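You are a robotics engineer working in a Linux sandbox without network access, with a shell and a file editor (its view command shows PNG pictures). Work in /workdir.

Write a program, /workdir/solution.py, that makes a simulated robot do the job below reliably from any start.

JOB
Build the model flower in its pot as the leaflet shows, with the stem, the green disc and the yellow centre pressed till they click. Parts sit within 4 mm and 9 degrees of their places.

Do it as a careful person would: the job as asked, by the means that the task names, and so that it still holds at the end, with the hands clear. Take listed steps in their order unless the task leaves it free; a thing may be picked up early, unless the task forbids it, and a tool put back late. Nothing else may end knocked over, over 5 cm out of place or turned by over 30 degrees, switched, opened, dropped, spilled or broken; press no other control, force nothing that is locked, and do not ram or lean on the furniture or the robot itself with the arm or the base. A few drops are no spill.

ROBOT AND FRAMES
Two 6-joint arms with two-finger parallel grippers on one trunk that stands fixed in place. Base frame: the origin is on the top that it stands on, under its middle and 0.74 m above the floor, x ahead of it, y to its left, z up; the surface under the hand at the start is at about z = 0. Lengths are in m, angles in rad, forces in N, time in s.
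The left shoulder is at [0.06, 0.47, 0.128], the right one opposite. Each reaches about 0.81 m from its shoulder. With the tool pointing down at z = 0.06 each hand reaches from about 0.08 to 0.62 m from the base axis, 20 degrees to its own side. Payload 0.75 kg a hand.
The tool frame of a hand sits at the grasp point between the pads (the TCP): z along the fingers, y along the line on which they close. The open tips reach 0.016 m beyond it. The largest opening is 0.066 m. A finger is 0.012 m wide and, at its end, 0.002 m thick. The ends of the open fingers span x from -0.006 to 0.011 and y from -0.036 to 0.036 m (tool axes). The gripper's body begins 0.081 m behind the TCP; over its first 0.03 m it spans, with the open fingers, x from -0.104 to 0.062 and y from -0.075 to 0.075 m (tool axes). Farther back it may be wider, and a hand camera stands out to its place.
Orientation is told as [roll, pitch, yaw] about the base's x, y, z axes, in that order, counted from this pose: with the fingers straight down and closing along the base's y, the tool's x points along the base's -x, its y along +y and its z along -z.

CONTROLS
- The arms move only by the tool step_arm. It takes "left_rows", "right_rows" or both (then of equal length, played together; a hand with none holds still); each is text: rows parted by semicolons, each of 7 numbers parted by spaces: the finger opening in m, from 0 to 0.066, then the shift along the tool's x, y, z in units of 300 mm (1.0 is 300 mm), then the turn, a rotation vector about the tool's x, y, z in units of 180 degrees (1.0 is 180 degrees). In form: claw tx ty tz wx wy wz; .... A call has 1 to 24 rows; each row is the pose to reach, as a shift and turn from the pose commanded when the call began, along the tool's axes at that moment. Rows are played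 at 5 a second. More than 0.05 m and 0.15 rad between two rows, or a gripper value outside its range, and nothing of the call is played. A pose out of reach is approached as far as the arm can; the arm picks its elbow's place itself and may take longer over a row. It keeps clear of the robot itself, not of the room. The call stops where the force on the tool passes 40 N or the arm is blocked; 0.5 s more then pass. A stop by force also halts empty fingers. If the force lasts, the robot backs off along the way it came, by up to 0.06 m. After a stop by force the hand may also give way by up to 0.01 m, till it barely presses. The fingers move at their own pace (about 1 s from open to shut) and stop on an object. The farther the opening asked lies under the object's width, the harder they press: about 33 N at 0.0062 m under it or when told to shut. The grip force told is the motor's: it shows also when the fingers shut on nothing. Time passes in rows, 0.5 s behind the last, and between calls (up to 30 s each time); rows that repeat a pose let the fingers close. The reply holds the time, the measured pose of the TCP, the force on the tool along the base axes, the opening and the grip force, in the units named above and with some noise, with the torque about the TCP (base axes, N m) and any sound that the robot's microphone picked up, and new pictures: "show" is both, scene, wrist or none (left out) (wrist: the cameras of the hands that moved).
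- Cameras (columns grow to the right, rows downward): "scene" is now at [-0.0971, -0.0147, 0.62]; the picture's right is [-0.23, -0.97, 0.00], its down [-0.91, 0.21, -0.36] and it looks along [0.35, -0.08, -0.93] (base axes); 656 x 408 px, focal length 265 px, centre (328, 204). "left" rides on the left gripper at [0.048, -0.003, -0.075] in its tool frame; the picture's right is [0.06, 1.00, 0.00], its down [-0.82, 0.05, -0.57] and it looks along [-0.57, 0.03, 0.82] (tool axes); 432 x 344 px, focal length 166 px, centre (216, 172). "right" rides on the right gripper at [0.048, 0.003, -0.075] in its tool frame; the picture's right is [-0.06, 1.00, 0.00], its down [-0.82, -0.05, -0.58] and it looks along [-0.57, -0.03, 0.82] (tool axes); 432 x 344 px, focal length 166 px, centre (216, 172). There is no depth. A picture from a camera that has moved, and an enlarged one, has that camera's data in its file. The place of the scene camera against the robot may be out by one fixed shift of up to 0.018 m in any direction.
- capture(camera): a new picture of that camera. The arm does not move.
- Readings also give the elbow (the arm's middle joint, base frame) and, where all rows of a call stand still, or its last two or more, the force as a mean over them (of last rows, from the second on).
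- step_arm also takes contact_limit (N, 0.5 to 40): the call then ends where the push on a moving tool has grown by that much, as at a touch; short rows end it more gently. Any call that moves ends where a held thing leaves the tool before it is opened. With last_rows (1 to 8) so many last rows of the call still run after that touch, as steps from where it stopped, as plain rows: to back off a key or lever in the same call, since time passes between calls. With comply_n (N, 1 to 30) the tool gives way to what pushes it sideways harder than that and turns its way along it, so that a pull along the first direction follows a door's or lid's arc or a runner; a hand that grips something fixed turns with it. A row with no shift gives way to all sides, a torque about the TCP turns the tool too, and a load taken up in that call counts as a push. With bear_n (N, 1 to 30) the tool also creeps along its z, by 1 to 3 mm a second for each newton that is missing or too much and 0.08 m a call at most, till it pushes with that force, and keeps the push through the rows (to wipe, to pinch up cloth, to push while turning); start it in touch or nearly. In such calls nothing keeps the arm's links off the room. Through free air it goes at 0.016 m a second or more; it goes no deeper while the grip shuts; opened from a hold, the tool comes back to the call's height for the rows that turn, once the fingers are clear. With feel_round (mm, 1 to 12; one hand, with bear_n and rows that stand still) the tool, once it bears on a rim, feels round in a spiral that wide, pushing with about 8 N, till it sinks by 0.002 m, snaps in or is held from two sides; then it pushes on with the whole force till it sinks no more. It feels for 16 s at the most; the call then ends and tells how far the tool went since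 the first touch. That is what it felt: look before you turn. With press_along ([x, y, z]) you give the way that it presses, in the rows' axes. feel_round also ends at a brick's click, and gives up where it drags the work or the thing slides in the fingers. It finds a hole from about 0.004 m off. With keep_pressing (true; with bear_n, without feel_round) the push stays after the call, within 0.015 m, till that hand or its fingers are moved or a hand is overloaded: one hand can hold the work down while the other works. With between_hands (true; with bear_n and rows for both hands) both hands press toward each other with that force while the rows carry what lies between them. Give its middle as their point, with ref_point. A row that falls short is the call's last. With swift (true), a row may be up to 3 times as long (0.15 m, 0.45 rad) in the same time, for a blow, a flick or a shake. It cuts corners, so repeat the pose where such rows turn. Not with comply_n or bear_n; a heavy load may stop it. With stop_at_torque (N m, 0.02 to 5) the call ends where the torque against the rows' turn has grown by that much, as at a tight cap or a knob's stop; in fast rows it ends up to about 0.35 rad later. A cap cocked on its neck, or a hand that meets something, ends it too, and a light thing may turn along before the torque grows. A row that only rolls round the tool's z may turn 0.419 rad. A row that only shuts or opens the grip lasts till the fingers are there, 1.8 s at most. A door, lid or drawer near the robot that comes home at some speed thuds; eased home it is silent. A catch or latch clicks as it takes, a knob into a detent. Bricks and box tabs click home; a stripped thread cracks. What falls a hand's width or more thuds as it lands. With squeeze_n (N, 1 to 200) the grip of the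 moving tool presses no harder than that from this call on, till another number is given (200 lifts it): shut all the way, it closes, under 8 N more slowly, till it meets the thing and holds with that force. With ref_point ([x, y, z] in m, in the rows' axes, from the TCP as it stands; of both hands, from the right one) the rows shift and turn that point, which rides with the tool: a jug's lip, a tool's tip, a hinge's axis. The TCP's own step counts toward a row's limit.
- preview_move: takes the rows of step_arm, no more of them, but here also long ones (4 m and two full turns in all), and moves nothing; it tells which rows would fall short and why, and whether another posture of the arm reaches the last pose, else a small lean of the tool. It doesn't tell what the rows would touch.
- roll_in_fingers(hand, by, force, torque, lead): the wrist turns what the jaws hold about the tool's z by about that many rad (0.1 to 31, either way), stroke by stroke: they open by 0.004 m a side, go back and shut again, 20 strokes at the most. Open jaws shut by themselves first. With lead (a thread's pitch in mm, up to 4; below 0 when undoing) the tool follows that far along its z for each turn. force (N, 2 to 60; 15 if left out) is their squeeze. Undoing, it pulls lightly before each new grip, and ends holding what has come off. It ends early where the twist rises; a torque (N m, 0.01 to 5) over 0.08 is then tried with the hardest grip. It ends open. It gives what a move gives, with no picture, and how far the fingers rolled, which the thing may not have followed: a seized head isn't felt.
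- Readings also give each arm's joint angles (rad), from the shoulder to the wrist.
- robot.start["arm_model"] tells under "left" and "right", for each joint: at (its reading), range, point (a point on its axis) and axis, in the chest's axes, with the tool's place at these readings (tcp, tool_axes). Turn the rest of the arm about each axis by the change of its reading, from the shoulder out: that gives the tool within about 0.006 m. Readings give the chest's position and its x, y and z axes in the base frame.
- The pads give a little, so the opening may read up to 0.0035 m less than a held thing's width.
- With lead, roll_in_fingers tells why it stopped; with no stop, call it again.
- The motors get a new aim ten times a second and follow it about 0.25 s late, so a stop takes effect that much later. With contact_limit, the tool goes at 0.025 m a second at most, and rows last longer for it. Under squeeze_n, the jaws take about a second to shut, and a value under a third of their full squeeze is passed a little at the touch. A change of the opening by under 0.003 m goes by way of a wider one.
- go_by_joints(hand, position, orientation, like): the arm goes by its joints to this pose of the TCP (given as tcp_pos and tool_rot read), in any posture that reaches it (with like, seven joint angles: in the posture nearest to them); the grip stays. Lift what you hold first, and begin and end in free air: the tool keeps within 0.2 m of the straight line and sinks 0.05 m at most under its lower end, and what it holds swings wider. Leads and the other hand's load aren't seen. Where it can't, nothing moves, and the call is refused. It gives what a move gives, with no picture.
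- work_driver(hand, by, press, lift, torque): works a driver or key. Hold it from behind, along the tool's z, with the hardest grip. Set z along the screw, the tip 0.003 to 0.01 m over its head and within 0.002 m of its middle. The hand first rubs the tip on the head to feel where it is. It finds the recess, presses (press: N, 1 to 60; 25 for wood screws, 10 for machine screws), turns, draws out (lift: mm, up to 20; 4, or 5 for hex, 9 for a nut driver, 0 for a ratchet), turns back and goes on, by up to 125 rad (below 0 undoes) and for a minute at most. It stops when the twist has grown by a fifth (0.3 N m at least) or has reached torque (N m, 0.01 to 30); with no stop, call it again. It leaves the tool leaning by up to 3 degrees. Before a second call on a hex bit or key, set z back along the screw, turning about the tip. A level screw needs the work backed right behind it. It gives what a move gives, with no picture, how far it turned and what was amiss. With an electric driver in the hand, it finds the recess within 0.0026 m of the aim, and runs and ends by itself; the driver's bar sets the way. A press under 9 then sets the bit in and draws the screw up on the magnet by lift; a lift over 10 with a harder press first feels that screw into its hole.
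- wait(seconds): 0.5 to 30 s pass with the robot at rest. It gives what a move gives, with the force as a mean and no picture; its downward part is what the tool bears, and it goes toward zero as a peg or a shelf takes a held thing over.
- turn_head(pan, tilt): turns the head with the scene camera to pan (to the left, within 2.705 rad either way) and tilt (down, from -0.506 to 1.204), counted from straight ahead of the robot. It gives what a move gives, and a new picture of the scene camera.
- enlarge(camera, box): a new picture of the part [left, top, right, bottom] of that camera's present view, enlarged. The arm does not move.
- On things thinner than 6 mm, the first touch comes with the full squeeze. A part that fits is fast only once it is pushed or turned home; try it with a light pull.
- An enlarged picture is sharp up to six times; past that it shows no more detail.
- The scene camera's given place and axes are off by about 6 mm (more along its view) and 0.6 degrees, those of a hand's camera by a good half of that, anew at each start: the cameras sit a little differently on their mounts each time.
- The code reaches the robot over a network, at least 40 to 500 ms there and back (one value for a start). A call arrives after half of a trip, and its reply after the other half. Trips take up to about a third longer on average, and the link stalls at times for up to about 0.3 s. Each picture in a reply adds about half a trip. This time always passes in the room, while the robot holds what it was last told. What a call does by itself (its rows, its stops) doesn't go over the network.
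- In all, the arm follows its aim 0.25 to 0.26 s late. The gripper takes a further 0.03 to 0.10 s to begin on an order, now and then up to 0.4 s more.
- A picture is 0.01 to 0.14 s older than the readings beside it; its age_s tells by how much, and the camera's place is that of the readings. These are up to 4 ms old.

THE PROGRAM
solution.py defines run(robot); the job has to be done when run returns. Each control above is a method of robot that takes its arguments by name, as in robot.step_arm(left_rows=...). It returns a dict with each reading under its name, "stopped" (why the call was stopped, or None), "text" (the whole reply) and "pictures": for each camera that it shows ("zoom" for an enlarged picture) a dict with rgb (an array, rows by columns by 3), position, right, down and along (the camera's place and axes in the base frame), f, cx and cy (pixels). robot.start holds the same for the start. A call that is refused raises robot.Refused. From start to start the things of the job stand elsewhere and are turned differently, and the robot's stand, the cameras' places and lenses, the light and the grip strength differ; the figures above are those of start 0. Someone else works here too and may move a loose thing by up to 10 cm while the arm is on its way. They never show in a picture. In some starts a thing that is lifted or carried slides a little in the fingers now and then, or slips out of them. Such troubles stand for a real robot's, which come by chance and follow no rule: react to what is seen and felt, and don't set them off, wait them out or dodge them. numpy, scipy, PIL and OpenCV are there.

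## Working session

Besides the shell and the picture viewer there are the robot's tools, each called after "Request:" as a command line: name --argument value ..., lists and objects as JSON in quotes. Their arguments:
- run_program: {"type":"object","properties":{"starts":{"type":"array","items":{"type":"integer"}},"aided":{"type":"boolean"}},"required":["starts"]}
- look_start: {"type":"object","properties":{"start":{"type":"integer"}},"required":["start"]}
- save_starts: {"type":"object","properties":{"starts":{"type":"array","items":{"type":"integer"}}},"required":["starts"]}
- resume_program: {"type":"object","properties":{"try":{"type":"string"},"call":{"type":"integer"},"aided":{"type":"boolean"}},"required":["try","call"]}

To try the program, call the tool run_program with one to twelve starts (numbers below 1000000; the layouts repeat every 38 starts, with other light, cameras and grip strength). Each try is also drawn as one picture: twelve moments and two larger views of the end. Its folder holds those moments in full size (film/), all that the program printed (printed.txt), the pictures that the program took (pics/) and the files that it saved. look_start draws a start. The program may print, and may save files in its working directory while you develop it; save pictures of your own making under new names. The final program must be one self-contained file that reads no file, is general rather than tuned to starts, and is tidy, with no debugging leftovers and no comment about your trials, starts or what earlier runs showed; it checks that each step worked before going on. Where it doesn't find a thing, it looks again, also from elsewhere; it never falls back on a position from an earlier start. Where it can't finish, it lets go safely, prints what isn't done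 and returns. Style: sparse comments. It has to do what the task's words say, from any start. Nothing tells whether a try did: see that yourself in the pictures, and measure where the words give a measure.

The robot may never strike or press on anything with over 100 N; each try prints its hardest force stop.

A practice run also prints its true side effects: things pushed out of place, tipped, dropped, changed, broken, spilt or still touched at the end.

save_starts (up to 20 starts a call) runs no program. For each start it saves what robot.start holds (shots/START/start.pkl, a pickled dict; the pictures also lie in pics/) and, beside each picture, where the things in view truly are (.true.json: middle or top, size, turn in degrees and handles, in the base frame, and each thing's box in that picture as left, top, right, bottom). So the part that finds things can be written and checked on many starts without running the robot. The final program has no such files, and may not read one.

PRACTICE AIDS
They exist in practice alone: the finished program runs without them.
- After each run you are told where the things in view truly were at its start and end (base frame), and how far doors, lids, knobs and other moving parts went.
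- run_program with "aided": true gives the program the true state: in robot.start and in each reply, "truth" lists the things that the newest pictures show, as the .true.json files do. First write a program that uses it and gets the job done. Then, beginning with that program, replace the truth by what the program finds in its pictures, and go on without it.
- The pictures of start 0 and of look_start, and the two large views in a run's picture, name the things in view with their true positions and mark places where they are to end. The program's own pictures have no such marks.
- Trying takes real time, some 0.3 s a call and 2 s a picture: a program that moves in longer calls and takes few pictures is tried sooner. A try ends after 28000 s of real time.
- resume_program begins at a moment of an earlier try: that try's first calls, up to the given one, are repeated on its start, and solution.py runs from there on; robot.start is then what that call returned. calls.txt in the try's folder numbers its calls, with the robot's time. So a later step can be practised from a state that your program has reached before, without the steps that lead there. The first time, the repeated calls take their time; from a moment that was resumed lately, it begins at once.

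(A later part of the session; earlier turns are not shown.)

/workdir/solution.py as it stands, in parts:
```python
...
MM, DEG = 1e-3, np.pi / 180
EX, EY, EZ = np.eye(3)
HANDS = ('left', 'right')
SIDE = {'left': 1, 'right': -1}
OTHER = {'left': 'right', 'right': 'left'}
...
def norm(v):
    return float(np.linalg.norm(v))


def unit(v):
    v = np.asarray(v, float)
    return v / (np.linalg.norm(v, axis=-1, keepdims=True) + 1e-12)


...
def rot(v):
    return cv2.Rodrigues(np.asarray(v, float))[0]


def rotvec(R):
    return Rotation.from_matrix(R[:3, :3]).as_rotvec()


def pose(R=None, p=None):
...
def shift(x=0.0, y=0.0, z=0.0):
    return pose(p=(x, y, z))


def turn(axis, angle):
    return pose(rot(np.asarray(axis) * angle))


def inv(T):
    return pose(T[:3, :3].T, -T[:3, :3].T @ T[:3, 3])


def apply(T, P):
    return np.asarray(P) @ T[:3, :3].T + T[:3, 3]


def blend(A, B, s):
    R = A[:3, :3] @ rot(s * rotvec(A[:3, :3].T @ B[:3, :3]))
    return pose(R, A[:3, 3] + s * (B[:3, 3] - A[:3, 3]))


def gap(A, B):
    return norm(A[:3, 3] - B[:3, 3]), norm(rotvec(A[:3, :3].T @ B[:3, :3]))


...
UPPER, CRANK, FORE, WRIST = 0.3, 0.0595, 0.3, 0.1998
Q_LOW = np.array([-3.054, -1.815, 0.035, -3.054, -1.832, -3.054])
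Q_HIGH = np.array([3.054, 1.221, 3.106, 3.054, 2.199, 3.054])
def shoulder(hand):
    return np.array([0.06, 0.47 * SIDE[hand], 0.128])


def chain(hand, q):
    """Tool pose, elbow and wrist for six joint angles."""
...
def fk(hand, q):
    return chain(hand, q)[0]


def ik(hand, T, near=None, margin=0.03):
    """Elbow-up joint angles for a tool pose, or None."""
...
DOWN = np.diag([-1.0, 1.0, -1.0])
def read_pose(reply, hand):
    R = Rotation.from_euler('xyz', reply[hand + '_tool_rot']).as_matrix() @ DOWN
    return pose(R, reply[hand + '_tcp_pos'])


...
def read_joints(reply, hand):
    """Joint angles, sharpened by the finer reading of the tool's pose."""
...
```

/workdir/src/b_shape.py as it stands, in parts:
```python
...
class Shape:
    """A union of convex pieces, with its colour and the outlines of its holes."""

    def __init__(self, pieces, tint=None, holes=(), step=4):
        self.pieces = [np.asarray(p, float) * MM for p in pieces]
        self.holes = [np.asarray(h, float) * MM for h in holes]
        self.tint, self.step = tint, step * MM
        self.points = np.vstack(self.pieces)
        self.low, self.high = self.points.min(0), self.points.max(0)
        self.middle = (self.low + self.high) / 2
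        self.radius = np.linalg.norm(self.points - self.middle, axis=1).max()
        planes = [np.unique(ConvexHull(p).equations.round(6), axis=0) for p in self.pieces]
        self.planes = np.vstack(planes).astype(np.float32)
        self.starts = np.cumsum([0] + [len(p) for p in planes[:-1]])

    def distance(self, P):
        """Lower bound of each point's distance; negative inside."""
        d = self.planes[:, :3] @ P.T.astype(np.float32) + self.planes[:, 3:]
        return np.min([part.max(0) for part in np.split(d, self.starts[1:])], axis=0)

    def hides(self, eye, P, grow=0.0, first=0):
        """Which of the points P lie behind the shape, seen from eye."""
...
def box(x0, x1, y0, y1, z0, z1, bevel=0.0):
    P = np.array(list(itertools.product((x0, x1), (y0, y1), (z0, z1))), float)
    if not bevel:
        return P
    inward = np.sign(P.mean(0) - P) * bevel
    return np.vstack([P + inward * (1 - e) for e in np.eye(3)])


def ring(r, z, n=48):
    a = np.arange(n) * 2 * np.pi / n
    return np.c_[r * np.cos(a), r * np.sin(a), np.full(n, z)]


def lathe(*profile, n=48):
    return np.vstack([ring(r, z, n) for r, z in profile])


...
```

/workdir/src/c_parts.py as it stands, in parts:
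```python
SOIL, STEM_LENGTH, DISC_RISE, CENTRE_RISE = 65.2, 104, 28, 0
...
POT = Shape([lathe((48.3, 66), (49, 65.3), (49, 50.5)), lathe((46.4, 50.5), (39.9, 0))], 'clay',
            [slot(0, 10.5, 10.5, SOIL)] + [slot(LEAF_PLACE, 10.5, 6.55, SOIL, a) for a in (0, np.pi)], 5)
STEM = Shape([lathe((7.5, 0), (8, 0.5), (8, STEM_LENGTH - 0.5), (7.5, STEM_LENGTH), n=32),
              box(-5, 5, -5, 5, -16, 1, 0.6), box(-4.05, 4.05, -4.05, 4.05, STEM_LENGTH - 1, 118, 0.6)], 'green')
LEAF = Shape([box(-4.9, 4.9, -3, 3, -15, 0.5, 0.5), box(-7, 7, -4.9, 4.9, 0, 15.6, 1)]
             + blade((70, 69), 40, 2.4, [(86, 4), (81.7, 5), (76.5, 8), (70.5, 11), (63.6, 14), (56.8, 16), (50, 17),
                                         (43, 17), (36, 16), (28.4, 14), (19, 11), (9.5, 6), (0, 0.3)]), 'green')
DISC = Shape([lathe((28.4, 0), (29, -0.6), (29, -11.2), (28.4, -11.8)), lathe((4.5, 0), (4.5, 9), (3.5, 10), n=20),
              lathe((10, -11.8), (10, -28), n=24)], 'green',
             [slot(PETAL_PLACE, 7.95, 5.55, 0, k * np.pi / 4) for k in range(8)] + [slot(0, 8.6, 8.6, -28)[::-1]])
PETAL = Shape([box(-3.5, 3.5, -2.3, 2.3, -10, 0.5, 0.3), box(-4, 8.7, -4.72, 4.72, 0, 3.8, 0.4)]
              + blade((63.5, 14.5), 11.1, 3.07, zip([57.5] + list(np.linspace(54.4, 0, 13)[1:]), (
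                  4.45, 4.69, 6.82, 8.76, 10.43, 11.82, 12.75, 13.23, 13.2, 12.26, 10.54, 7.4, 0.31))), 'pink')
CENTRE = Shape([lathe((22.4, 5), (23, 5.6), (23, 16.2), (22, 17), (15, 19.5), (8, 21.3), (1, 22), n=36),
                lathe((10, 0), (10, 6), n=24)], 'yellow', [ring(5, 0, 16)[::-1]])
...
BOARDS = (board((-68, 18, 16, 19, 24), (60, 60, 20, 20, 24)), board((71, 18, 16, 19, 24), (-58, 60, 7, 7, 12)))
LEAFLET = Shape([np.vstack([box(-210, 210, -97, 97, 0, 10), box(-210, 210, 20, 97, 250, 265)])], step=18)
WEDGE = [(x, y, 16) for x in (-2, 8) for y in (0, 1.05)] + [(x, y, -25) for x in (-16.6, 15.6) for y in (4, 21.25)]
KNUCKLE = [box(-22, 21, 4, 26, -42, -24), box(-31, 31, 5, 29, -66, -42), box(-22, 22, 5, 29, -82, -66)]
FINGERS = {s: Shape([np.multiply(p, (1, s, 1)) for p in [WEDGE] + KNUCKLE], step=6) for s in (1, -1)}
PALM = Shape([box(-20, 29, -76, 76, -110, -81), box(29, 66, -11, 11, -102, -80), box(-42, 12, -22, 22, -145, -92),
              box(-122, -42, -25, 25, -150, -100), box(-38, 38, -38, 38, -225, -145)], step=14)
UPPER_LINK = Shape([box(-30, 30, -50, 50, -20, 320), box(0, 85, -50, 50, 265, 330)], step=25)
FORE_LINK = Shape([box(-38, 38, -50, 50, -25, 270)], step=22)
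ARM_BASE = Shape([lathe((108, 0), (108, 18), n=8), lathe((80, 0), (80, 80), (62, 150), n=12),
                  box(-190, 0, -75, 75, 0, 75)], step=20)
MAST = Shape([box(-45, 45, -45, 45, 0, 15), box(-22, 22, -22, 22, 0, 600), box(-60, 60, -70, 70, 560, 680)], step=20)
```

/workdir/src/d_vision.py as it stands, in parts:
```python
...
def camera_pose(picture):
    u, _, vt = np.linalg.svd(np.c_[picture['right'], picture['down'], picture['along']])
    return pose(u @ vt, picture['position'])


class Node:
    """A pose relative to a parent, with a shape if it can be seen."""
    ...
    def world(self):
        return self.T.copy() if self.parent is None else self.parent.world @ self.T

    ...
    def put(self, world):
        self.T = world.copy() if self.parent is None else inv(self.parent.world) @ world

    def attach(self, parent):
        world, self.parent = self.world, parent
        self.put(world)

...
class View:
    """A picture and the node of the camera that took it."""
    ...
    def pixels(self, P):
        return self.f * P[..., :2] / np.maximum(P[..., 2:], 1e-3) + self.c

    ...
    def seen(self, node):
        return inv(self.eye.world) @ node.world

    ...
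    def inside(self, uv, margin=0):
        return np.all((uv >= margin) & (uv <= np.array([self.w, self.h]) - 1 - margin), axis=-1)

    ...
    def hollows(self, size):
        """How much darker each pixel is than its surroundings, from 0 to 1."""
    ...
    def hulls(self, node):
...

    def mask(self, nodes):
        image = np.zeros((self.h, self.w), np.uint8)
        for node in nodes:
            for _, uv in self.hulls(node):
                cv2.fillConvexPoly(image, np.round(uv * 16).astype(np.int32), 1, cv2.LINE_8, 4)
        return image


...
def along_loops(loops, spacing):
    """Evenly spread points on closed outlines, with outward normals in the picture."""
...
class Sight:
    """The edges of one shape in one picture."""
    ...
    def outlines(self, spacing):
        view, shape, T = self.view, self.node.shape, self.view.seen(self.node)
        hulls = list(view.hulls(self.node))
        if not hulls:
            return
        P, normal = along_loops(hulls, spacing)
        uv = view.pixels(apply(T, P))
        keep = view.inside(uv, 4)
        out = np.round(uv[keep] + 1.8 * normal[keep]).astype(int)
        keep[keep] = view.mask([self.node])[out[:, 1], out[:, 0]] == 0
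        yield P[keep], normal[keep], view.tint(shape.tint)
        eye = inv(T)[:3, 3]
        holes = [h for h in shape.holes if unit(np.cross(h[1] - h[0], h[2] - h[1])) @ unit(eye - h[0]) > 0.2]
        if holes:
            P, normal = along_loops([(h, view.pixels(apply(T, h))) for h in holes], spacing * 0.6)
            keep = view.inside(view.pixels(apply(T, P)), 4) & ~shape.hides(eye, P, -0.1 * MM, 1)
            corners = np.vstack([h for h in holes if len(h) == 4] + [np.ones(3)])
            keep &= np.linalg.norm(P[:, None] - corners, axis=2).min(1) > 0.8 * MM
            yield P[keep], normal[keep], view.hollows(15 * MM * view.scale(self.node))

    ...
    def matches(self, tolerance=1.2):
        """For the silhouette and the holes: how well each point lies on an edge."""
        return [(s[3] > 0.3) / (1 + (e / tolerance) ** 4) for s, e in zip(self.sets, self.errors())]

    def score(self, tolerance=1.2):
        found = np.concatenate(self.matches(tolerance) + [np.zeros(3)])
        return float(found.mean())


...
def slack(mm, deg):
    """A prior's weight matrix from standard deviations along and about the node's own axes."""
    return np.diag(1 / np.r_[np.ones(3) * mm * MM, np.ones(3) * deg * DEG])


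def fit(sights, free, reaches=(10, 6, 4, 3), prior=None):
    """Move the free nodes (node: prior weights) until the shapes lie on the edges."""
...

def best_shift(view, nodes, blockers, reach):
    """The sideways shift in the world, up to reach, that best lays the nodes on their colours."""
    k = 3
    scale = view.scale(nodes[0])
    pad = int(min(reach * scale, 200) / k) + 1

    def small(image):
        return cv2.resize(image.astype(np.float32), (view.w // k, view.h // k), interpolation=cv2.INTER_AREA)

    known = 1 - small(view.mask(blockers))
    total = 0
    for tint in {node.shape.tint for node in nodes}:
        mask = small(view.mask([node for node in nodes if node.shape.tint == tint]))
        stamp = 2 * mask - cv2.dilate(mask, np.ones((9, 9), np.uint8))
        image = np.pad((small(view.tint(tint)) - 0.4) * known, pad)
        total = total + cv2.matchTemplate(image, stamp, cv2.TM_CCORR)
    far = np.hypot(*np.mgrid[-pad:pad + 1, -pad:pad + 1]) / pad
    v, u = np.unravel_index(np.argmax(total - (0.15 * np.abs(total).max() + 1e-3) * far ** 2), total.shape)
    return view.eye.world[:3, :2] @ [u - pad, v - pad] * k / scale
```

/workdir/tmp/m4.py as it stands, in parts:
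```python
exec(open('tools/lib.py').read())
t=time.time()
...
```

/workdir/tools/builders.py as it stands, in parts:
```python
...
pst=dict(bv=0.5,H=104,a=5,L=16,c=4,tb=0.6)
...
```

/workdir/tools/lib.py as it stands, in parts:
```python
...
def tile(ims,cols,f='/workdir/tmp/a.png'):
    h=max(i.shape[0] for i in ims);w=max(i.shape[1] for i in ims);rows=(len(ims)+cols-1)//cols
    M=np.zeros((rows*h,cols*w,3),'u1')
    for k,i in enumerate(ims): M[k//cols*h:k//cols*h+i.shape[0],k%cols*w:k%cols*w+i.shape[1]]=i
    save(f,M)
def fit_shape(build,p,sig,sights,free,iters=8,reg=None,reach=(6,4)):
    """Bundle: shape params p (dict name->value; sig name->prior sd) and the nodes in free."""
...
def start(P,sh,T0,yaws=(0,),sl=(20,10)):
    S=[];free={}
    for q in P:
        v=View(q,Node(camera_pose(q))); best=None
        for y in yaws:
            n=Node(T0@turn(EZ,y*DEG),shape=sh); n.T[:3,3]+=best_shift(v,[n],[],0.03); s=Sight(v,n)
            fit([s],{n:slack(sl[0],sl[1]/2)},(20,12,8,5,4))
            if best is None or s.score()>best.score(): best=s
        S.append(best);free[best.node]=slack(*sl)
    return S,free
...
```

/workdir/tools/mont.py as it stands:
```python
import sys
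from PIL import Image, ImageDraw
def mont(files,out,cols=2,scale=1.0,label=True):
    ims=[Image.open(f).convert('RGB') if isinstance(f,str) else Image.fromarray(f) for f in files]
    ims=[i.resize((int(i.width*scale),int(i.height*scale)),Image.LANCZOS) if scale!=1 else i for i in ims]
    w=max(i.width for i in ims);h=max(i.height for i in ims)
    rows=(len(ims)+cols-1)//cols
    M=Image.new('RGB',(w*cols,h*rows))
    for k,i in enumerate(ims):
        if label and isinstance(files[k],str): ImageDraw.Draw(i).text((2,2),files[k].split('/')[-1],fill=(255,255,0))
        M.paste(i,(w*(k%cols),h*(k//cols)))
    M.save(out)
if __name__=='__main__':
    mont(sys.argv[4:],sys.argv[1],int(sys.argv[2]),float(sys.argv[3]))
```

View /workdir/tmp/a.png

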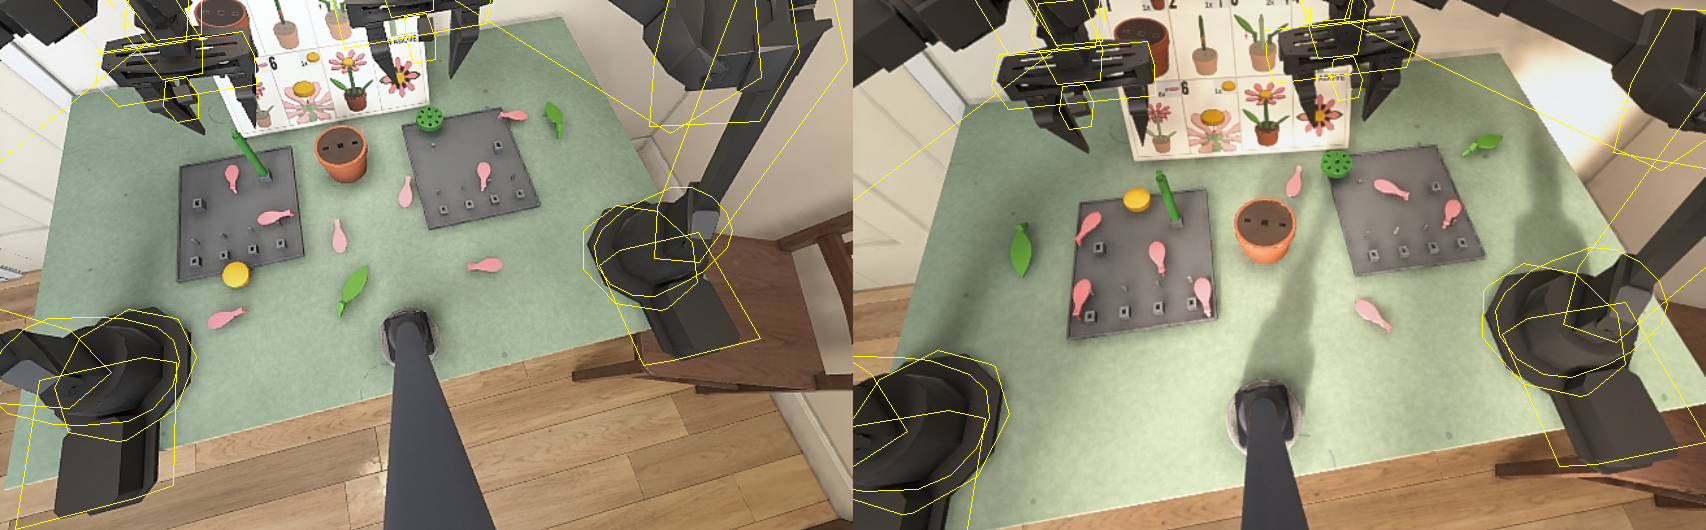

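```bash
cd /workdir && python - <<'E'
s=open('src/c_parts.py').read()
i=s.index('MAST = ')
s=s[:i]+"MAST = Shape([lathe((58, 0), (45, 50), n=12), np.vstack([box(-25, 25, -25, 25, 0, 100), box(-150, -70, -25, 25, 590, 600)])],\n             step=20)\n"
open('src/c_parts.py','w').write(s)
E
cat > src/e_arm.py <<'E'


# ---------------------------------------------------------------- one arm

class Trouble(Exception):
    pass


TIP = np.array([3, 0, 16]) * MM
FULL_OPEN = 0.066


def sag_and_play(hand, q):
    """How far each joint's command must lead it: against gravity, and against friction."""
    T, _, wrist = chain(hand, q)
    out = np.array([np.cos(q[0]), np.sin(q[0]), 0])
    load = 53 * (wrist - shoulder(hand)) @ out + 15 * (T[:3, 3] - wrist) @ out - 3
    return np.array([0, -load, -8, 0, 1, 0]) * MM, np.array([2.2, 7.5 + 0.53 * abs(load), 6.2, 1.8, 3.8, 1.5]) * MM


class Arm:
    def __init__(self, robot, hand, heard):
        self.robot, self.hand, self.heard = robot, hand, heard
        picture = robot.start['pictures'][hand]
        self.command = read_pose(robot.start, hand)
        self.offset, self.twist = np.zeros(3), np.eye(3)
        self.tool = Node(shape=PALM)
        self.eye = Node(inv(self.command) @ camera_pose(picture), self.tool)
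        self.lens = View(picture, self.eye)
        self.fingers = [Node(parent=self.tool, shape=FINGERS[s]) for s in (1, -1)]
        self.links = [Node(shape=UPPER_LINK), Node(shape=FORE_LINK)]
        self.base = Node(pose(p=shoulder(hand) * [1, 1, 0]), shape=ARM_BASE)
        self.claw, self.held = FULL_OPEN, None
        self.note(robot.start)

    @property
    def body(self):
        return [self.tool] + self.fingers + self.links

    def link_poses(self, q):
        R = rot(EZ * q[0]) @ rot(EY * q[1])
        upper = pose(R, shoulder(self.hand))
        return upper, upper @ pose(rot(EY * q[2]), (CRANK, 0, UPPER))

    def note(self, reply):
        self.q = read_joints(reply, self.hand)
        self.read = fk(self.hand, self.q)
        self.opening = reply[self.hand + '_opening']
        self.squeeze = reply[self.hand + '_gripper_force']
        self.force = np.array(reply[self.hand + '_wrist_force'])
        self.tool.T = pose(self.twist @ self.read[:3, :3], self.read[:3, 3] + self.offset)
        for finger, s in zip(self.fingers, (1, -1)):
            finger.T = shift(y=s * self.opening / 2)
        for link, T in zip(self.links, self.link_poses(self.q)):
            link.T = T

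    def adopt(self):
        """Keep the difference between the tool as seen and as read."""
        self.offset = self.tool.T[:3, 3] - self.read[:3, 3]
        self.twist = self.tool.T[:3, :3] @ self.read[:3, :3].T

    def forget(self):
        self.tool.T = self.read.copy()
        self.adopt()

    def reading(self, T):
        return pose(self.twist.T @ T[:3, :3], T[:3, 3] - self.offset)

    def send(self, poses, **options):
        poses = list(poses)
        while poses:
            rows, last, start = [], self.command, inv(self.command)
            while poses and len(rows) < 24:
                share = 1 / max(max(np.divide(gap(last, poses[0]), (0.048, 0.145))), 1)
                last = poses.pop(0) if share == 1 else blend(last, poses[0], share)
                D = start @ last
                rows.append(' '.join('%.6f' % v for v in (self.claw, *D[:3, 3] / 0.3, *rotvec(D) / np.pi)))
            reply = self.robot.step_arm(**{self.hand + '_rows': '; '.join(rows)}, **options)
            self.command = last
            self.heard(reply)
            if reply['stopped']:
                self.resync()
                raise Trouble('%s arm stopped: %s' % (self.hand, reply['stopped']))

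    def resync(self):
        """After a stop the commanded pose is unknown, so give an absolute one."""
        self.command = fk(self.hand, self.q + sag_and_play(self.hand, self.q)[0])
        angles = Rotation.from_matrix(self.command[:3, :3] @ DOWN).as_euler('xyz')
        self.heard(self.robot.go_by_joints(hand=self.hand, position=self.command[:3, 3].tolist(),
                                           orientation=angles.tolist()))

    def follow(self, path, dwell=2, bias=0.0):
        """Lead the joints along a path, then leave the command where friction holds them still."""
        poses, last, way = [], self.q, np.zeros(6)
        for q in path:
            sag, play = sag_and_play(self.hand, q)
            way = np.clip(way + (q - last) / 0.0004, -1, 1)
            poses.append(fk(self.hand, q + sag + bias + way * play))
            last = q
        self.send(poses + poses[-1:] * dwell + [fk(self.hand, q + sag + bias)])

    def travel(self, stops):
        path = []
        for a, b in zip([self.q] + stops, stops):
            path += between(self.hand, a, b, 0.04, 0.135)
        self.follow(path, 1)

    def line(self, T, step):
        goal = self.reading(T)
        n = int(max(np.divide(gap(self.read, goal), (step, 0.1)))) + 1
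        path = [ik(self.hand, blend(self.read, goal, (i + 1) / n), 0.002) for i in range(n)]
        if any(q is None for q in path) or np.abs(np.diff([self.q] + path, axis=0)).max() > 0.7:
            raise Trouble('%s arm cannot reach' % self.hand)
        return path

    def glide(self, T, step=0.015, within=None):
        """Straight to a true tool pose; with within, correct until it is that near."""
        bias = np.zeros(6)
        for _ in range(4):
            path = self.line(T, step)
            self.follow(path, 2 if within else 1, bias)
            if within is None or gap(self.tool.T, T)[0] < within:
                break
            bias += 0.3 * np.clip(path[-1] - self.q, -0.01, 0.01)

    def grip(self, claw, **options):
        self.claw = float(np.clip(claw, 0, FULL_OPEN))
        self.send([self.command], **options)

    def look(self, point, radius):
        return zoom(self.robot, self.hand, self.lens, point, radius)


def between(hand, a, b, step, angle):
    """Even joint steps from a to b."""
    poses = [fk(hand, a + (b - a) * s) for s in np.linspace(0, 1, 6)]
    worst = np.max([gap(A, B) for A, B in zip(poses, poses[1:])], axis=0)
    n = int(max(*(5 * worst / (step, angle)), np.abs(b - a).max() / 0.25)) + 1
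    return [a + (b - a) * (i + 1) / n for i in range(n)]


def zoom(robot, camera, lens, point, radius):
    """An enlarged picture of a ball in the world."""
    P = apply(inv(lens.eye.world), point)
    size = np.array([lens.w, lens.h])
    half = size / 2 * np.clip(2 * lens.f * radius * norm(P) / max(P[2], 0.02) ** 2 / lens.h, 1 / 6, 1)
    middle = np.clip(lens.pixels(P), half, size - half)
    frame = np.round(np.r_[middle - half, middle + half]).astype(int).tolist()
    return View(robot.enlarge(camera=camera, box=frame)['pictures']['zoom'], lens.eye)
E
cat > src/f_plan.py <<'E'


# ---------------------------------------------------------------- keeping clear

class Cloud:
    """Surface points of the things that stand in the way."""

    def __init__(self, nodes):
        self.P = np.vstack([apply(n.world, n.shape.dots) for n in nodes] + [[9, 9, 9]])
        self.square = (self.P ** 2).sum(1)

    def near(self, T, shape, reach):
        middle = apply(T, shape.middle)
        P = self.P[self.square - 2 * (self.P @ middle) < (shape.radius + reach) ** 2 - middle @ middle]
        P = (P - T[:3, 3]) @ T[:3, :3]
        return P[np.all((P > shape.low - reach) & (P < shape.high + reach), 1)]

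    def room(self, T, shape, flare=0.0, reach=0.03):
        """The shape's distance from the points and the table; flare asks for more behind the fingertips."""
        room = (shape.points @ T[2, :3] + T[2, 3] - flare * (TIP[2] - shape.points[:, 2])).min()
        P = self.near(T, shape, reach)
        if len(P):
            room = min(room, (shape.distance(P) - flare * (TIP[2] - P[:, 2])).min())
        return min(room, reach)


class Space:
    """The free room of one arm."""

    def __init__(self, arm, nodes):
        self.arm, self.hand = arm, arm.hand
        self.things = Cloud(nodes)
        self.with_base = Cloud(nodes + [arm.base])

    def hand_room(self, T, opening, load=None):
        room = self.with_base.room(T, PALM, 0.03)
        for s, finger in FINGERS.items():
            room = min(room, self.with_base.room(T @ shift(y=s * opening / 2), finger, 0.03))
        if load:
            room = min(room, self.with_base.room(T @ load[0], load[1]))
        return room

    def arm_room(self, q):
        upper, fore = self.arm.link_poses(q)
        own = UPPER_LINK.distance(apply(inv(upper) @ fk(self.hand, q), PALM.dots)).min()
        return min(own, self.things.room(upper, UPPER_LINK), self.things.room(fore, FORE_LINK))

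    def room(self, q):
        arm = self.arm
        load = arm.held and (arm.held.T, arm.held.shape)
        return min(self.hand_room(fk(self.hand, q), max(arm.opening, arm.claw), load), self.arm_room(q))

    def route(self, goal, rng):
        """Joint stops that lead to the goal through free air."""
        start, wanted = self.arm.q, 0.02
        ends = [(fk(self.hand, q), self.room(q) - 0.002) for q in (start, goal)]

        def free(q):
            T = fk(self.hand, q)
            need = min([wanted] + [room + 0.12 * np.dot(gap(T, end), (1, 0.1)) for end, room in ends])
            return self.room(q) > need

        def clear(a, b):
            path = between(self.hand, a, b, 0.015, 0.1)
            return all(free(q) for k in (0, 2, 1, 3) for q in path[k::4])

        def raised(q):
            T = fk(self.hand, q)
            home = unit((shoulder(self.hand) - T[:3, 3]) * [1, 1, 0])
            found = (ik(self.hand, pose(p=EZ * up + home * back) @ T)
                     for up, back in ((0.05, 0), (0.04, 0.07), (0.12, 0), (0.11, 0.1), (0.2, 0), (0.2, 0.13)))
            return [r for r in found if r is not None and np.abs(r - q).max() < 2]

        def length(stops):
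            return sum(norm((b - a) * [3, 3, 2, 1, 1, 0.7]) for a, b in zip([start] + stops, stops))

        if clear(start, goal):
            return [goal]
        firsts = [[]] + [[q] for q in raised(start) if clear(start, q)]
        lasts = [[goal]] + [[q, goal] for q in raised(goal) if clear(q, goal)]
        for first, last in sorted(itertools.product(firsts, lasts), key=lambda p: length(p[0] + p[1]))[1:]:
            if clear(([start] + first)[-1], last[0]):
                return first + last
        for _ in range(300):
            first, last = firsts[rng.integers(len(firsts))], lasts[rng.integers(len(lasts))]
            a, b = ([start] + first)[-1], last[0]
            via = a + (b - a) * rng.uniform(0, 1, 6) + rng.normal([0, -0.3, 0, 0, 0, 0], 0.25)
            via = np.clip(via, Q_LOW + 0.1, Q_HIGH - 0.1)
            if free(via):
                out, on = clear(a, via), clear(via, b)
                if out and on:
                    return first + [via] + last
                firsts += [first + [via]] * out
                lasts += [[via] + last] * on
        raise Trouble('no free way for the %s arm' % self.hand)


def grasp(point, closing, approach, depth):
    """The tool's pose in a part's frame: the tips reach depth (mm) beyond the point (mm)."""
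    R = np.c_[np.cross(closing, approach), closing, approach]
    return pose(R, np.multiply(point, MM) - R @ (TIP - EZ * depth * MM))
E
cat > exp/dev.py <<'E'


import pickle, time, re
np.set_printoptions(precision=3,suppress=True,linewidth=170)
def ps(T): return '%s %s'%((T[:3,3]*1e3).round(1),Rotation.from_matrix(T[:3,:3]).as_euler('xyz',degrees=True).round(1))
def draw(view,sights,text='',s=1):
    im=cv2.resize(np.clip(view.rgb,0,255).astype('u1'),None,fx=s,fy=s,interpolation=cv2.INTER_CUBIC)
    for si in sights:
        if si.view is not view: continue
        for (P,n,e,c),m in zip(si.sets,si.matches()):
            uv=view.pixels(apply(view.seen(si.node),P))
            for a,b in zip(np.clip(uv,-9,3000),m):
                cv2.circle(im,tuple(np.round(((a+0.5)*s-0.5)*16).astype(int).tolist()),int(7*s),(0,60,255) if b>0.5 else (255,0,0),-1,cv2.LINE_AA,4)
    cv2.putText(im,text,(3,26),0,0.45,(0,0,0),3);cv2.putText(im,text,(3,26),0,0.45,(255,255,0),1)
    return im
_n=[0]
def dump(sights,text):
    for v in {id(s.view):s.view for s in sights}.values():
        _n[0]+=1
        cv2.imwrite('o%03d_%s.jpg'%(_n[0],text),draw(v,sights,' '.join('%.2f'%s.score() for s in sights if s.view is v))[...,::-1],[1,88])
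KEEP=[]
def keep(tag,view,**nodes):
    C=view.eye.world
    KEEP.append((tag,dict(rgb=view.rgb.astype('u1'),f=view.f,cx=view.c[0]+.5,cy=view.c[1]+.5,position=C[:3,3],right=C[:3,0],down=C[:3,1],along=C[:3,2]),{k:(n.world if isinstance(n,Node) else n) for k,n in nodes.items()}))
E
cat > exp/base2.py <<'E'
def from_truth(o):
    n=o['name'];c=np.array(o['centre']);R=rot(EZ*o['yaw']*DEG)@rot(EY*o['tilt']*DEG)
    for k,sh in (('pot',POT),('petal',PETAL),('leaflet',LEAFLET),('leaf',LEAF),('stem parts',BOARDS[0]),('blossom parts',BOARDS[1]),('stem',STEM),('disc',DISC),('centre',CENTRE)):
        if k in n: return Node(pose(R,c-R@sh.middle),shape=sh)
class X:
    def __init__(s,robot):
        s.r=robot;s.arms={};s.rng=np.random.default_rng(0);s.t=0
        s.arms={h:Arm(robot,h,s.heard) for h in HANDS}
        s.things=[n for n in map(from_truth,robot.start['truth']) if n]+[Node(shape=MAST)]
        p=robot.start['pictures']['scene'];s.scene=View(p,Node(camera_pose(p)))
    def heard(s,r):
        s.t=r['t'];s.last=r
        for a in s.arms.values(): a.note(r)
        ex=[l for l in r['text'].split('\n') if not re.match(r'(t|left_|right_|chest|head|truth|left joints|right joints)',l)]
        if ex: print('   >>',s.t,' | '.join(ex)[:300])
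    def of(s,sh): return [n for n in s.things if n.shape is sh]
    def space(s,a,skip=()):
        o=s.arms[OTHER[a.hand]]
        return Space(a,[n for n in s.things if n is not a.held and n not in skip]+o.body+[o.base])
    def go(s,a,T):
        q=ik(a.hand,T); assert q is not None
        a.forget(); a.travel(s.space(a).route(q,s.rng))
    def park(s,a): s.go(a,pose(DOWN,[0.3,0.5*SIDE[a.hand],0.28]))
    def blockers(s): return [n for n in s.things if n.shape not in BOARDS]+[n for a in s.arms.values() for n in a.fingers]
    def calib(s,a):
        S=[]
        for g in (0.066,0.02):
            a.grip(g);v=View(s.r.capture(camera=a.hand)['pictures'][a.hand],a.eye)
            mk=lambda ps,t:Node(parent=a.tool,shape=Shape([(np.array(p)+[0,a.opening*500,0])*[1,k,1] for p in ps for k in (1,-1)],t))
            S.append(Sight(v,mk([WEDGE],'black'),[mk([np.vstack(KNUCKLE[:2])],None)]))
        a.eye.T[:3,3]=[.048,-.003*SIDE[a.hand],-.075]
        fit(S,{a.eye:slack(3,0.4)},(12,8,5,3,3));print('mount',ps(a.eye.T),[round(x.score(),2) for x in S])
    def see(s,a,n,tag,sl=(6,4),wide=0.03):
        v=a.look(n.middle,n.shape.radius+wide*0.7+0.008)
        if wide: a.tool.T[:3,3]-=best_shift(v,[n],a.fingers,wide)
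        S=[Sight(v,n,s.blockers())];fit(S,{n:slack(*sl),a.tool:slack(6,3)},(20,12,8,5,3) if wide else (10,6,4,3));a.adopt()
        dump(S,tag);keep(tag,v,n=n,tool=a.tool,op=a.opening);print(tag,'%.2f'%S[0].score(),'rel',ps(inv(n.world)@a.tool.T),'err',(a.offset*1e3).round(1),(rotvec(a.twist)/DEG).round(1))
    def pick(s,a,n,G,op,tag,sl=(6,4),**k):
        a.claw=op;s.go(a,n.world@G@shift(z=-0.06));s.see(a,n,tag,sl)
        a.glide(n.world@G@shift(z=-0.02));s.see(a,n,tag,sl,0)
        a.glide(n.world@G,0.008,0.7*MM);s.see(a,n,tag,(1,1),0);print('want',ps(G))
        a.grip(0,**k);print('opening',a.opening,a.squeeze);n.attach(a.tool);a.held=n
        s.inhand(a,tag)
    def inhand(s,a,tag):
        n=a.held;v=a.look(n.middle,n.shape.radius+0.01);S=[Sight(v,n,s.blockers())];fit(S,{n:slack(3,5)},(16,10,6,4,3))
        dump(S,tag+'held');keep(tag+'held',v,n=n,tool=a.tool,op=a.opening);print(tag,'held %.2f'%S[0].score(),ps(inv(n.T)),a.opening)
    def show(s,a,tag,poses):
        for T in poses:
            T=T.copy();T[:3,3]-=T[:3,:3]@apply(a.held.T,a.held.shape.middle)
            if ik(a.hand,T) is None: print('no ik');continue
            s.go(a,T);v=zoom(s.r,'scene',s.scene,a.held.middle,a.held.shape.radius+0.02);keep(tag,v,n=a.held,tool=a.tool,op=a.opening)
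    def relook(s,a,tg,seat,tag,wide=0.0,rad=0.06):
        v=a.look(tg[0].world[:3,3]*[1,1,0]+EZ*seat.world[2,3],rad+wide)
        if wide: a.tool.T[:3,3]-=best_shift(v,tg,a.fingers+[a.held]*bool(a.held),wide)
        S=[Sight(v,n,s.blockers()) for n in tg+[a.held]*bool(a.held)];fr={a.tool:slack(6,3)}
        if a.held: fr[a.held]=slack(1,2)
        fit(S,fr,(20,12,8,5,3,3) if wide else (10,6,4,3));a.adopt();dump(S,tag);keep(tag,v,n=a.held,tg=tg[0],tool=a.tool,op=a.opening)
        print(tag,[round(x.score(),2) for x in S],ps(inv(seat.world)@(a.held or a.tool).world),'e',(a.offset*1e3).round(1),(rotvec(a.twist)/DEG).round(1),'F',a.force)
    def at(s,a,seat,z,d=(0,0)): return seat.world@shift(d[0]*MM,d[1]*MM,z*MM)@inv(a.held.T)
    def save(s): pickle.dump(KEEP,open('keep.pkl','wb'))
def lean(th,az=0): return -rot(EZ*az*DEG)@np.array([np.sin(th*DEG),0,np.cos(th*DEG)])
E
cat > exp/e5.py <<'E'
def best(x,a,n,Gs,op,seats):
    sp=x.space(a,[n]);out=[]
    for G in Gs:
        T=n.world@G
        if ik(a.hand,T,0.1) is None or ik(a.hand,T@shift(z=-0.06),0.1) is None: continue
        r=sp.hand_room(T,op)
        for S in seats:
            q=ik(a.hand,S.world@shift(z=0.04)@G,0.1)
            if q is not None: out.append((min(r,sp.hand_room(S.world@G,op),0.008)-0.001*abs(q[3])-0.0003*abs(q[5]),G,S))
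    o=max(out,key=lambda o:o[0]);print('room',o[0],len(out));return o[1:]
def stem_in(x):
    a=x.arms['left'];pot=x.of(POT)[0];st=x.of(STEM)[0]
    seats=[Node(shift(z=SOIL*MM)@turn(EZ,k*np.pi/2),pot) for k in range(4)]
    Gs=[grasp((0,0,60),s*rot(EZ*az*DEG)@EY,lean(50,az),4) for az in range(0,360,30) for s in (1,-1)]
    Gs=[G for G in Gs if G[2,0]>0]
    G,seat=best(x,a,st,Gs,0.04,seats)
    x.pick(a,st,G,0.04,'stem',(3,[.3,.3,2]))
    a.glide(shift(z=0.05)@a.tool.T,0.006);x.inhand(a,'stem')
    return a,pot,st,seat
def run(robot):
    x=X(robot)
    try:
        x.park(x.arms['right']);x.calib(x.arms['left'])
        a,pot,st,seat=stem_in(x)
        p=robot.turn_head(pan=0,tilt=0.75)['pictures']['scene'];x.scene=View(p,Node(camera_pose(p)))
        x.show(a,'stemshow',[pose(rot(EX*-80*DEG)@rot(EZ*r*DEG)@DOWN,[0.15,0.05,0.33]) for r in (70,130,-90)])
        x.go(a,x.at(a,seat,45));x.relook(a,[pot],seat,'over',0.03)
        for z in (25,19,19):
            a.glide(x.at(a,seat,z),0.006,0.5*MM);x.relook(a,[pot],seat,'z%d'%z)
        for z in (12,6,0,-8):
            a.glide(x.at(a,seat,z),0.002);x.relook(a,[pot],seat,'z%d'%z)
        a.grip(0.04);st.attach(None);a.held=None;x.see(a,st,'rel',wide=0);x.relook(a,[pot],seat,'rel')
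        a.glide(a.tool.T@shift(z=-0.05))
    finally: x.save()
E
cat src/*.py exp/dev.py exp/base2.py exp/e5.py > solution.py && python -c "import solution"
```

```text
(no output)
```

Request:
run_program --starts '[7]' --aided true

```text
start 7: the program ran to its end; ended at 101 s after 56 calls; force stops 0; side effects: none; picture: runs/009_start7/film.png
truly, at the start (base frame, m): weighted flower pot middle [0.288, -0.042, 0.033], turned -107.0 degrees; model petal middle [0.361, 0.259, 0.009], turned -25.0 degrees; model petal middle [0.226, 0.263, 0.009], turned -4.0 degrees; model petal middle [0.282, 0.139, 0.009], turned 12.0 degrees; model petal middle [0.201, 0.069, 0.009], turned 7.0 degrees; model petal middle [0.411, -0.116, 0.003], turned 155.0 degrees; model petal middle [0.129, -0.19, 0.003], turned 34.0 degrees; model petal middle [0.362, -0.287, 0.009], turned 45.0 degrees; model petal middle [0.295, -0.378, 0.009], turned -39.0 degrees; model leaf middle [0.337, 0.368, 0.005], turned -177.0 degrees; model leaf middle [0.446, -0.505, 0.005], turned -69.0 degrees; model stem middle [0.35, 0.106, 0.075], turned -90.0 degrees; slotted blossom disc middle [0.422, -0.195, 0.025], turned -99.0 degrees; yellow flower centre middle [0.405, 0.174, 0.017], turned 64.0 degrees; stem parts board middle [0.29, 0.166, 0.012], turned -90.0 degrees; blossom parts board middle [0.33, -0.295, 0.012], turned -90.0 degrees
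truly, at the end (base frame, m): weighted flower pot middle [0.288, -0.042, 0.033], turned -107.0 degrees; model petal middle [0.362, 0.259, 0.009], turned -25.0 degrees; model petal middle [0.227, 0.262, 0.009], turned -4.0 degrees; model petal middle [0.282, 0.139, 0.009], turned 12.0 degrees; model petal middle [0.201, 0.069, 0.009], turned 7.0 degrees; model petal middle [0.411, -0.116, 0.003], turned 155.0 degrees; model petal middle [0.129, -0.19, 0.003], turned 34.0 degrees; model petal middle [0.362, -0.287, 0.009], turned 45.0 degrees; model petal middle [0.295, -0.378, 0.009], turned -39.0 degrees; model leaf middle [0.337, 0.368, 0.005], turned -177.0 degrees; model leaf middle [0.446, -0.505, 0.005], turned -69.0 degrees; model stem middle [0.295, -0.067, 0.133], turned -13.0 degrees; slotted blossom disc middle [0.422, -0.195, 0.025], turned -99.0 degrees; yellow flower centre middle [0.405, 0.173, 0.017], turned 64.0 degrees; stem parts board middle [0.291, 0.166, 0.012], turned -90.0 degrees; model flower leaflet middle [0.591, -0.033, 0.133], turned -94.0 degrees
mount [ 48.1  -4.7 -79.6] [-35.   -0.1  86.6] [0.95, 0.92]
room 0.006709581920878923 12
stem 0.86 rel [-28.3  57.4 125.6] [-174.6  -51.1  -63.9] err [ 5.6 -1.2  9.5] [-2.6  0.4  0.1]
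stem 0.85 rel [-12.   25.2  86. ] [-178.4  -50.5  -60.1] err [ 5.5 -1.3  8.4] [-2.9  1.4  1. ]
stem 0.82 rel [-4.3  9.3 66.1] [-179.6  -50.1  -59.5] err [ 4.3 -1.9  7.6] [-2.9  1.7  1.5]
want [-5.6  9.6 65.4] [180. -50. -60.]
opening 0.0145 27.3
stem held 0.78 [-5.3  8.9 66.4] [-178.5  -50.   -60.2] 0.0145
stem held 0.81 [-5.1  8.8 66.4] [-178.6  -50.2  -60.3] 0.0145
over [0.02, 0.6] [-10.2  23.9  45.9] [-1.3 -1.6 -0.9] e [-2.9 27.8 -8.4] [-1.1 -0.  -0.1] F [-2.4  4.4 -4.2]
z25 [0.01, 0.64] [ 0.9  3.9 28.8] [ 0.8 -0.5 -0. ] e [-2.7 30.2 -8.4] [-0.1 -0.1 -0.1] F [ 0.   1.8 -3.6]
z19 [0.01, 0.71] [ 1.3  0.2 22.4] [-0.1 -0.5  0.1] e [-2.7 30.5 -8.3] [ 0.  -0.1 -0.1] F [ 2.1 -1.5 -1.7]
z19 [0.01, 0.72] [ 2.  -1.  22.1] [-0.5 -0.6  0.3] e [-2.7 29.1 -8.4] [-0.6 -0.2 -0.1] F [-1.   3.2 -4.8]
z12 [0.0, 0.73] [ 0.8  0.3 19.3] [-0.1 -0.6  0.2] e [-2.6 29.4 -8.4] [-0.4 -0.2 -0.1] F [-1.8  3.2 -3.9]
z6 [0.0, 0.72] [ 1.4 -0.3 16.5] [-0.5 -1.   0.3] e [-2.6 29.4 -8.4] [-0.4 -0.2 -0.1] F [-1.3  1.1 -3.1]
z0 [0.01, 0.72] [ 3.6 -1.   8.7] [-0.4 -1.5  0. ] e [-0.8 29.  -9.8] [-0.6 -0.8 -0.1] F [-4.4  6.5 -4.7]
z-8 [0.05, 0.85] [ 1.9 -1.9  3.4] [-0.8 -1.1  0.2] e [-1.1 28.5 -9.6] [-0.7 -0.7 -0.1] F [-2.2  4.2 -2.3]
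rel 0.63 rel [-4.1 13.9 72.9] [176.4 -51.3 -56.5] err [-0.8 29.8 -6.9] [-1.2 -0.1 -0.1]
rel [0.03] [-4.4  9.1 73.5] [-180.   -51.8  -59.6] e [-0.  28.8 -6.8] [-1.6 -0.5 -0.7] F [-3.1  4.1 -3.4]
```

```bash
cd /workdir && ls runs/009_start7 | tr '\n' ' '; rm -f tmp/a.png; R=runs/009_start7; python tools/mont.py tmp/a.png 3 1.0 $R/o001* $R/o005* $R/o006* $R/o007* $R/o010* $R/o015*
```

```text
calls.txt film film.png keep.pkl o001_stem.jpg o002_stem.jpg o003_stem.jpg o004_stemheld.jpg o005_stemheld.jpg o006_over.jpg o007_z25.jpg o008_z19.jpg o009_z19.jpg o010_z12.jpg o011_z6.jpg o012_z0.jpg o013_z-8.jpg o014_rel.jpg o015_rel.jpg pics printed.txt solution.py 
```

View /workdir/tmp/a.png

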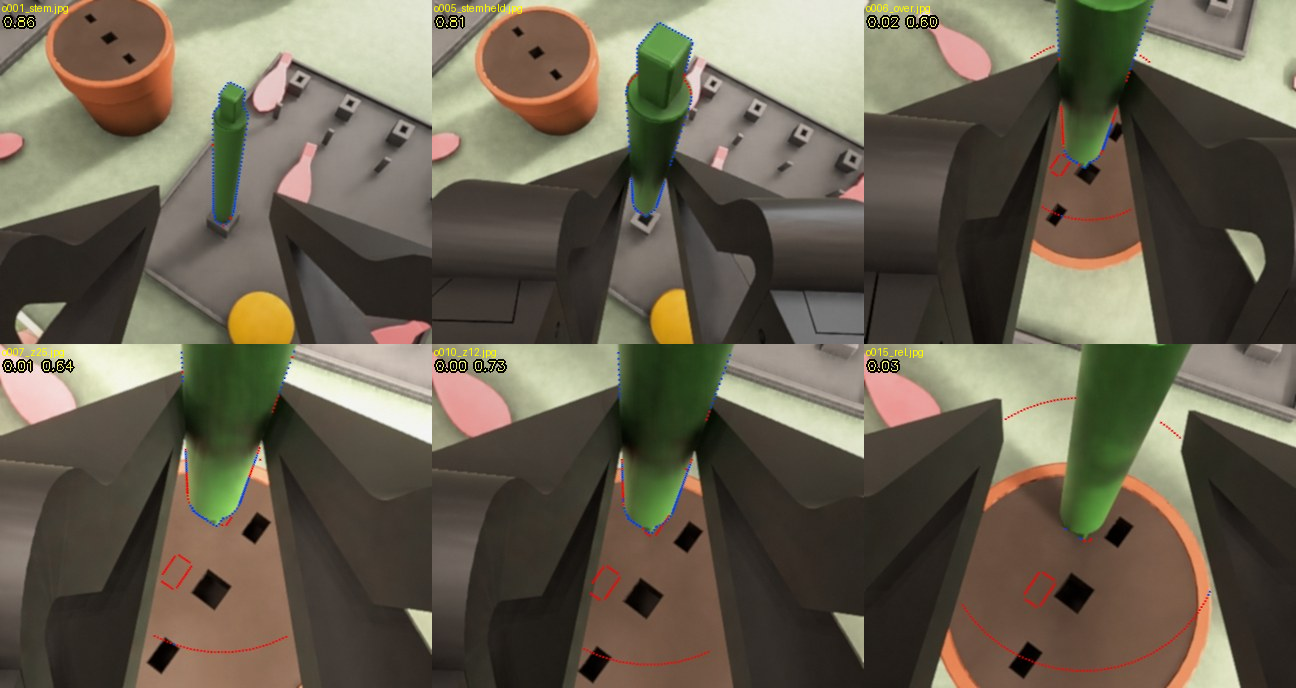

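```bash
cd /workdir && python - <<'E'
s=open('src/b_shape.py').read()
s=s.replace("holes=(), step=4):","holes=(), step=4, bare=()):").replace("        self.tint, self.step","        self.bare = [np.asarray(b, float) * MM for b in bare]\n        self.tint, self.step")
s=s.replace("with its colour and the outlines of its holes.","with its colour, its holes and the faces that lack the colour.")
open('src/b_shape.py','w').write(s)
s=open('src/c_parts.py').read()
s=s.replace("for a in (0, np.pi)], 5)","for a in (0, np.pi)],\n            step=5, bare=[ring(45, SOIL)])")
open('src/c_parts.py','w').write(s)
s=open('src/d_vision.py').read()
s=s.replace('''    def mask(self, nodes):
        image = np.zeros((self.h, self.w), np.uint8)
        for node in nodes:
            for _, uv in self.hulls(node):
                cv2.fillConvexPoly(image, np.round(uv * 16).astype(np.int32), 1, cv2.LINE_8, 4)
        return image
''','''    def facing(self, node, loops):
        T = self.seen(node)
        eye = inv(T)[:3, 3]
        return [(h, np.clip(self.pixels(apply(T, h)), -2e4, 2e4)) for h in loops
                if unit(np.cross(h[1] - h[0], h[2] - h[1])) @ unit(eye - h[0]) > 0.2]

    def paint(self, loops):
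        image = np.zeros((self.h, self.w), np.uint8)
        for _, uv in loops:
            cv2.fillConvexPoly(image, np.round(uv * 16).astype(np.int32), 1, cv2.LINE_8, 4)
        return image

    def mask(self, nodes):
        return self.paint(hull for node in nodes for hull in self.hulls(node))
''')
s=s.replace('''        eye = inv(T)[:3, 3]
        holes = [h for h in shape.holes if unit(np.cross(h[1] - h[0], h[2] - h[1])) @ unit(eye - h[0]) > 0.2]
        if holes:
            P, normal = along_loops([(h, view.pixels(apply(T, h))) for h in holes], spacing * 0.6)
            keep = view.inside(view.pixels(apply(T, P)), 4) & ~shape.hides(eye, P, -0.1 * MM, 1)
            corners = np.vstack([h for h in holes if len(h) == 4] + [np.ones(3)])
''','''        holes = view.facing(self.node, shape.holes)
        if holes:
            P, normal = along_loops(holes, spacing * 0.6)
            keep = view.inside(view.pixels(apply(T, P)), 4) & ~shape.hides(inv(T)[:3, 3], P, -0.1 * MM, 1)
            corners = np.vstack([h for h, _ in holes if len(h) == 4] + [np.ones(3)])
''')
i=s.index('def best_shift')
s=s[:i]+'''def best_shifts(view, nodes, blockers, reach, count=2):
    """Sideways shifts in the world, up to reach, that lay the nodes on their colours."""
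    k = 2
    scale = view.scale(nodes[0])
    pad = int(min(reach * scale, 200) / k) + 1

    def small(image):
        return cv2.resize(image.astype(np.float32), (view.w // k, view.h // k), interpolation=cv2.INTER_AREA)

    def agreement(image, mask):
        mask = small(mask)
        stamp = mask - 0.8 * cv2.GaussianBlur(mask, (0, 0), 5)
        image = np.pad((small(image) - 0.3) * known, pad)
        return cv2.matchTemplate(image, cv2.GaussianBlur(stamp, (0, 0), 1.5), cv2.TM_CCORR)

    known = 1 - small(view.mask(blockers))
    holes = view.paint(h for node in nodes for h in view.facing(node, node.shape.holes))
    total = agreement(view.hollows(15 * MM * scale), holes)
    for tint in {node.shape.tint for node in nodes}:
        group = [node for node in nodes if node.shape.tint == tint]
        bare = view.paint(b for node in group for b in view.facing(node, node.shape.bare))
        total += agreement(view.tint(tint), view.mask(group) * (1 - bare))
    v, u = np.mgrid[-pad:pad + 1, -pad:pad + 1]
    total -= (0.15 * np.abs(total).max() + 1e-3) * (u ** 2 + v ** 2) / pad ** 2
    peaks = np.flatnonzero(total == cv2.dilate(total, np.ones((9, 9), np.uint8)))
    return [view.eye.world[:3, :2] @ [u.flat[i], v.flat[i]] * k / scale
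            for i in peaks[np.argsort(-total.flat[peaks])[:count]]]


def tally(sights, tolerance=1.2):
    """The share of all the sights' points that lie on an edge."""
    return float(np.concatenate([m for s in sights for m in s.matches(tolerance)] + [np.zeros(8)]).mean())


def lock_on(view, nodes, mover, blockers, front, reach, weights):
    """Move the camera's carrier until the nodes lie where they show; gives the share that matches."""
    sights = [Sight(view, node, blockers) for node in nodes]
    start, best = mover.world, (-1, None)
    for d in best_shifts(view, nodes, front, reach) + [np.zeros(3)]:
        mover.put(pose(p=-d) @ start)
        fit(sights, {mover: weights}, (14, 8, 5, 3))
        best = max(best, (tally(sights), mover.world), key=lambda b: b[0])
        if best[0] > 0.7:
            break
    mover.put(best[1])
    return best[0]
'''
open('src/d_vision.py','w').write(s)
s=open('exp/base2.py').read()
s=s.replace("best_shift(v,[n],a.fingers,wide)","best_shifts(v,[n],a.fingers,wide)[0]")
s=s.replace("a.tool.T[:3,3]-=best_shift(v,tg,a.fingers+[a.held]*bool(a.held),wide)","print('lock',lock_on(v,tg,a.tool,s.blockers(),a.fingers+[a.held]*bool(a.held),wide,slack(6,3)))").replace("(20,12,8,5,3,3) if wide else (10,6,4,3)","(10,6,4,3)")
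open('exp/base2.py','w').write(s)
s=open('tools/lib.py').read()
s=s.replace("best_shift(v,[n],[],0.03)","best_shifts(v,[n],[],0.03)[0]")
s+='''
def kept(run,*tags): return [k for k in pickle.load(open(glob.glob(f'/workdir/runs/{run}*/keep.pkl')[0],'rb')) if not tags or k[0] in tags]
def fingers_of(k): return [Node(k[2]['tool']@shift(y=s*k[2]['op']/2),shape=FINGERS[s]) for s in (1,-1)]
def sights_of(K,sh,sl=(4,4)):
    S=[];free={}
    for k in K:
        v=View(k[1],Node(camera_pose(k[1])));n=Node(k[2]['n'],shape=sh);F=fingers_of(k)
        if 'show' in k[0]:
            piv=Node(n.world);v.eye.attach(piv);lock_on(v,[n],piv,F,[],0.03,slack(15,4))
        s=Sight(v,n,F,3*MM if 'show' in k[0] else .6*MM);fit([s],{n:slack(*sl)});S.append(s);free[n]=slack(*sl)
    return S,free
'''
open('tools/lib.py','w').write(s)
E
cat > tmp/m5.py <<'E'
exec(open('tools/lib.py').read());exec(open('tools/builders.py').read())
K=kept('009','stemshow','stem','stemheld')
S,free=sights_of(K,STEM)
pst.update(R=8,R2=8)
def stem(p): return Shape([lathe((p['R']-p['bv'],0),(p['R'],p['bv']),(p['R2'],p['H']-p['bv']),(p['R2']-p['bv'],p['H']),n=32),box(-p['a'],p['a'],-p['a'],p['a'],-p['L'],1,p['tb']),box(-p['c'],p['c'],-p['c'],p['c'],p['H']-1,134-p['L'],p['tb'])],'green')
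fit_shape(stem,pst,dict(R=1,R2=1,H=3,a=1,L=3,c=1),S,free)
tile([draw(s.view,[s],1.2) for s in S[-3:-1]],2)
E
rm -f tmp/a.png; python tmp/m5.py
```

```text
R=7.53(0.03) R2=7.94(0.06) H=106.43(0.23) a=4.95(0.04) L=14.82(0.23) c=4.01(0.03)
scores [0.89, 0.92, 0.94, 0.91, 0.93, 0.94, 0.95, 0.89] med err [0.12, 0.16, 0.14, 0.3, 0.24, 0.29, 0.14, 0.43]
```

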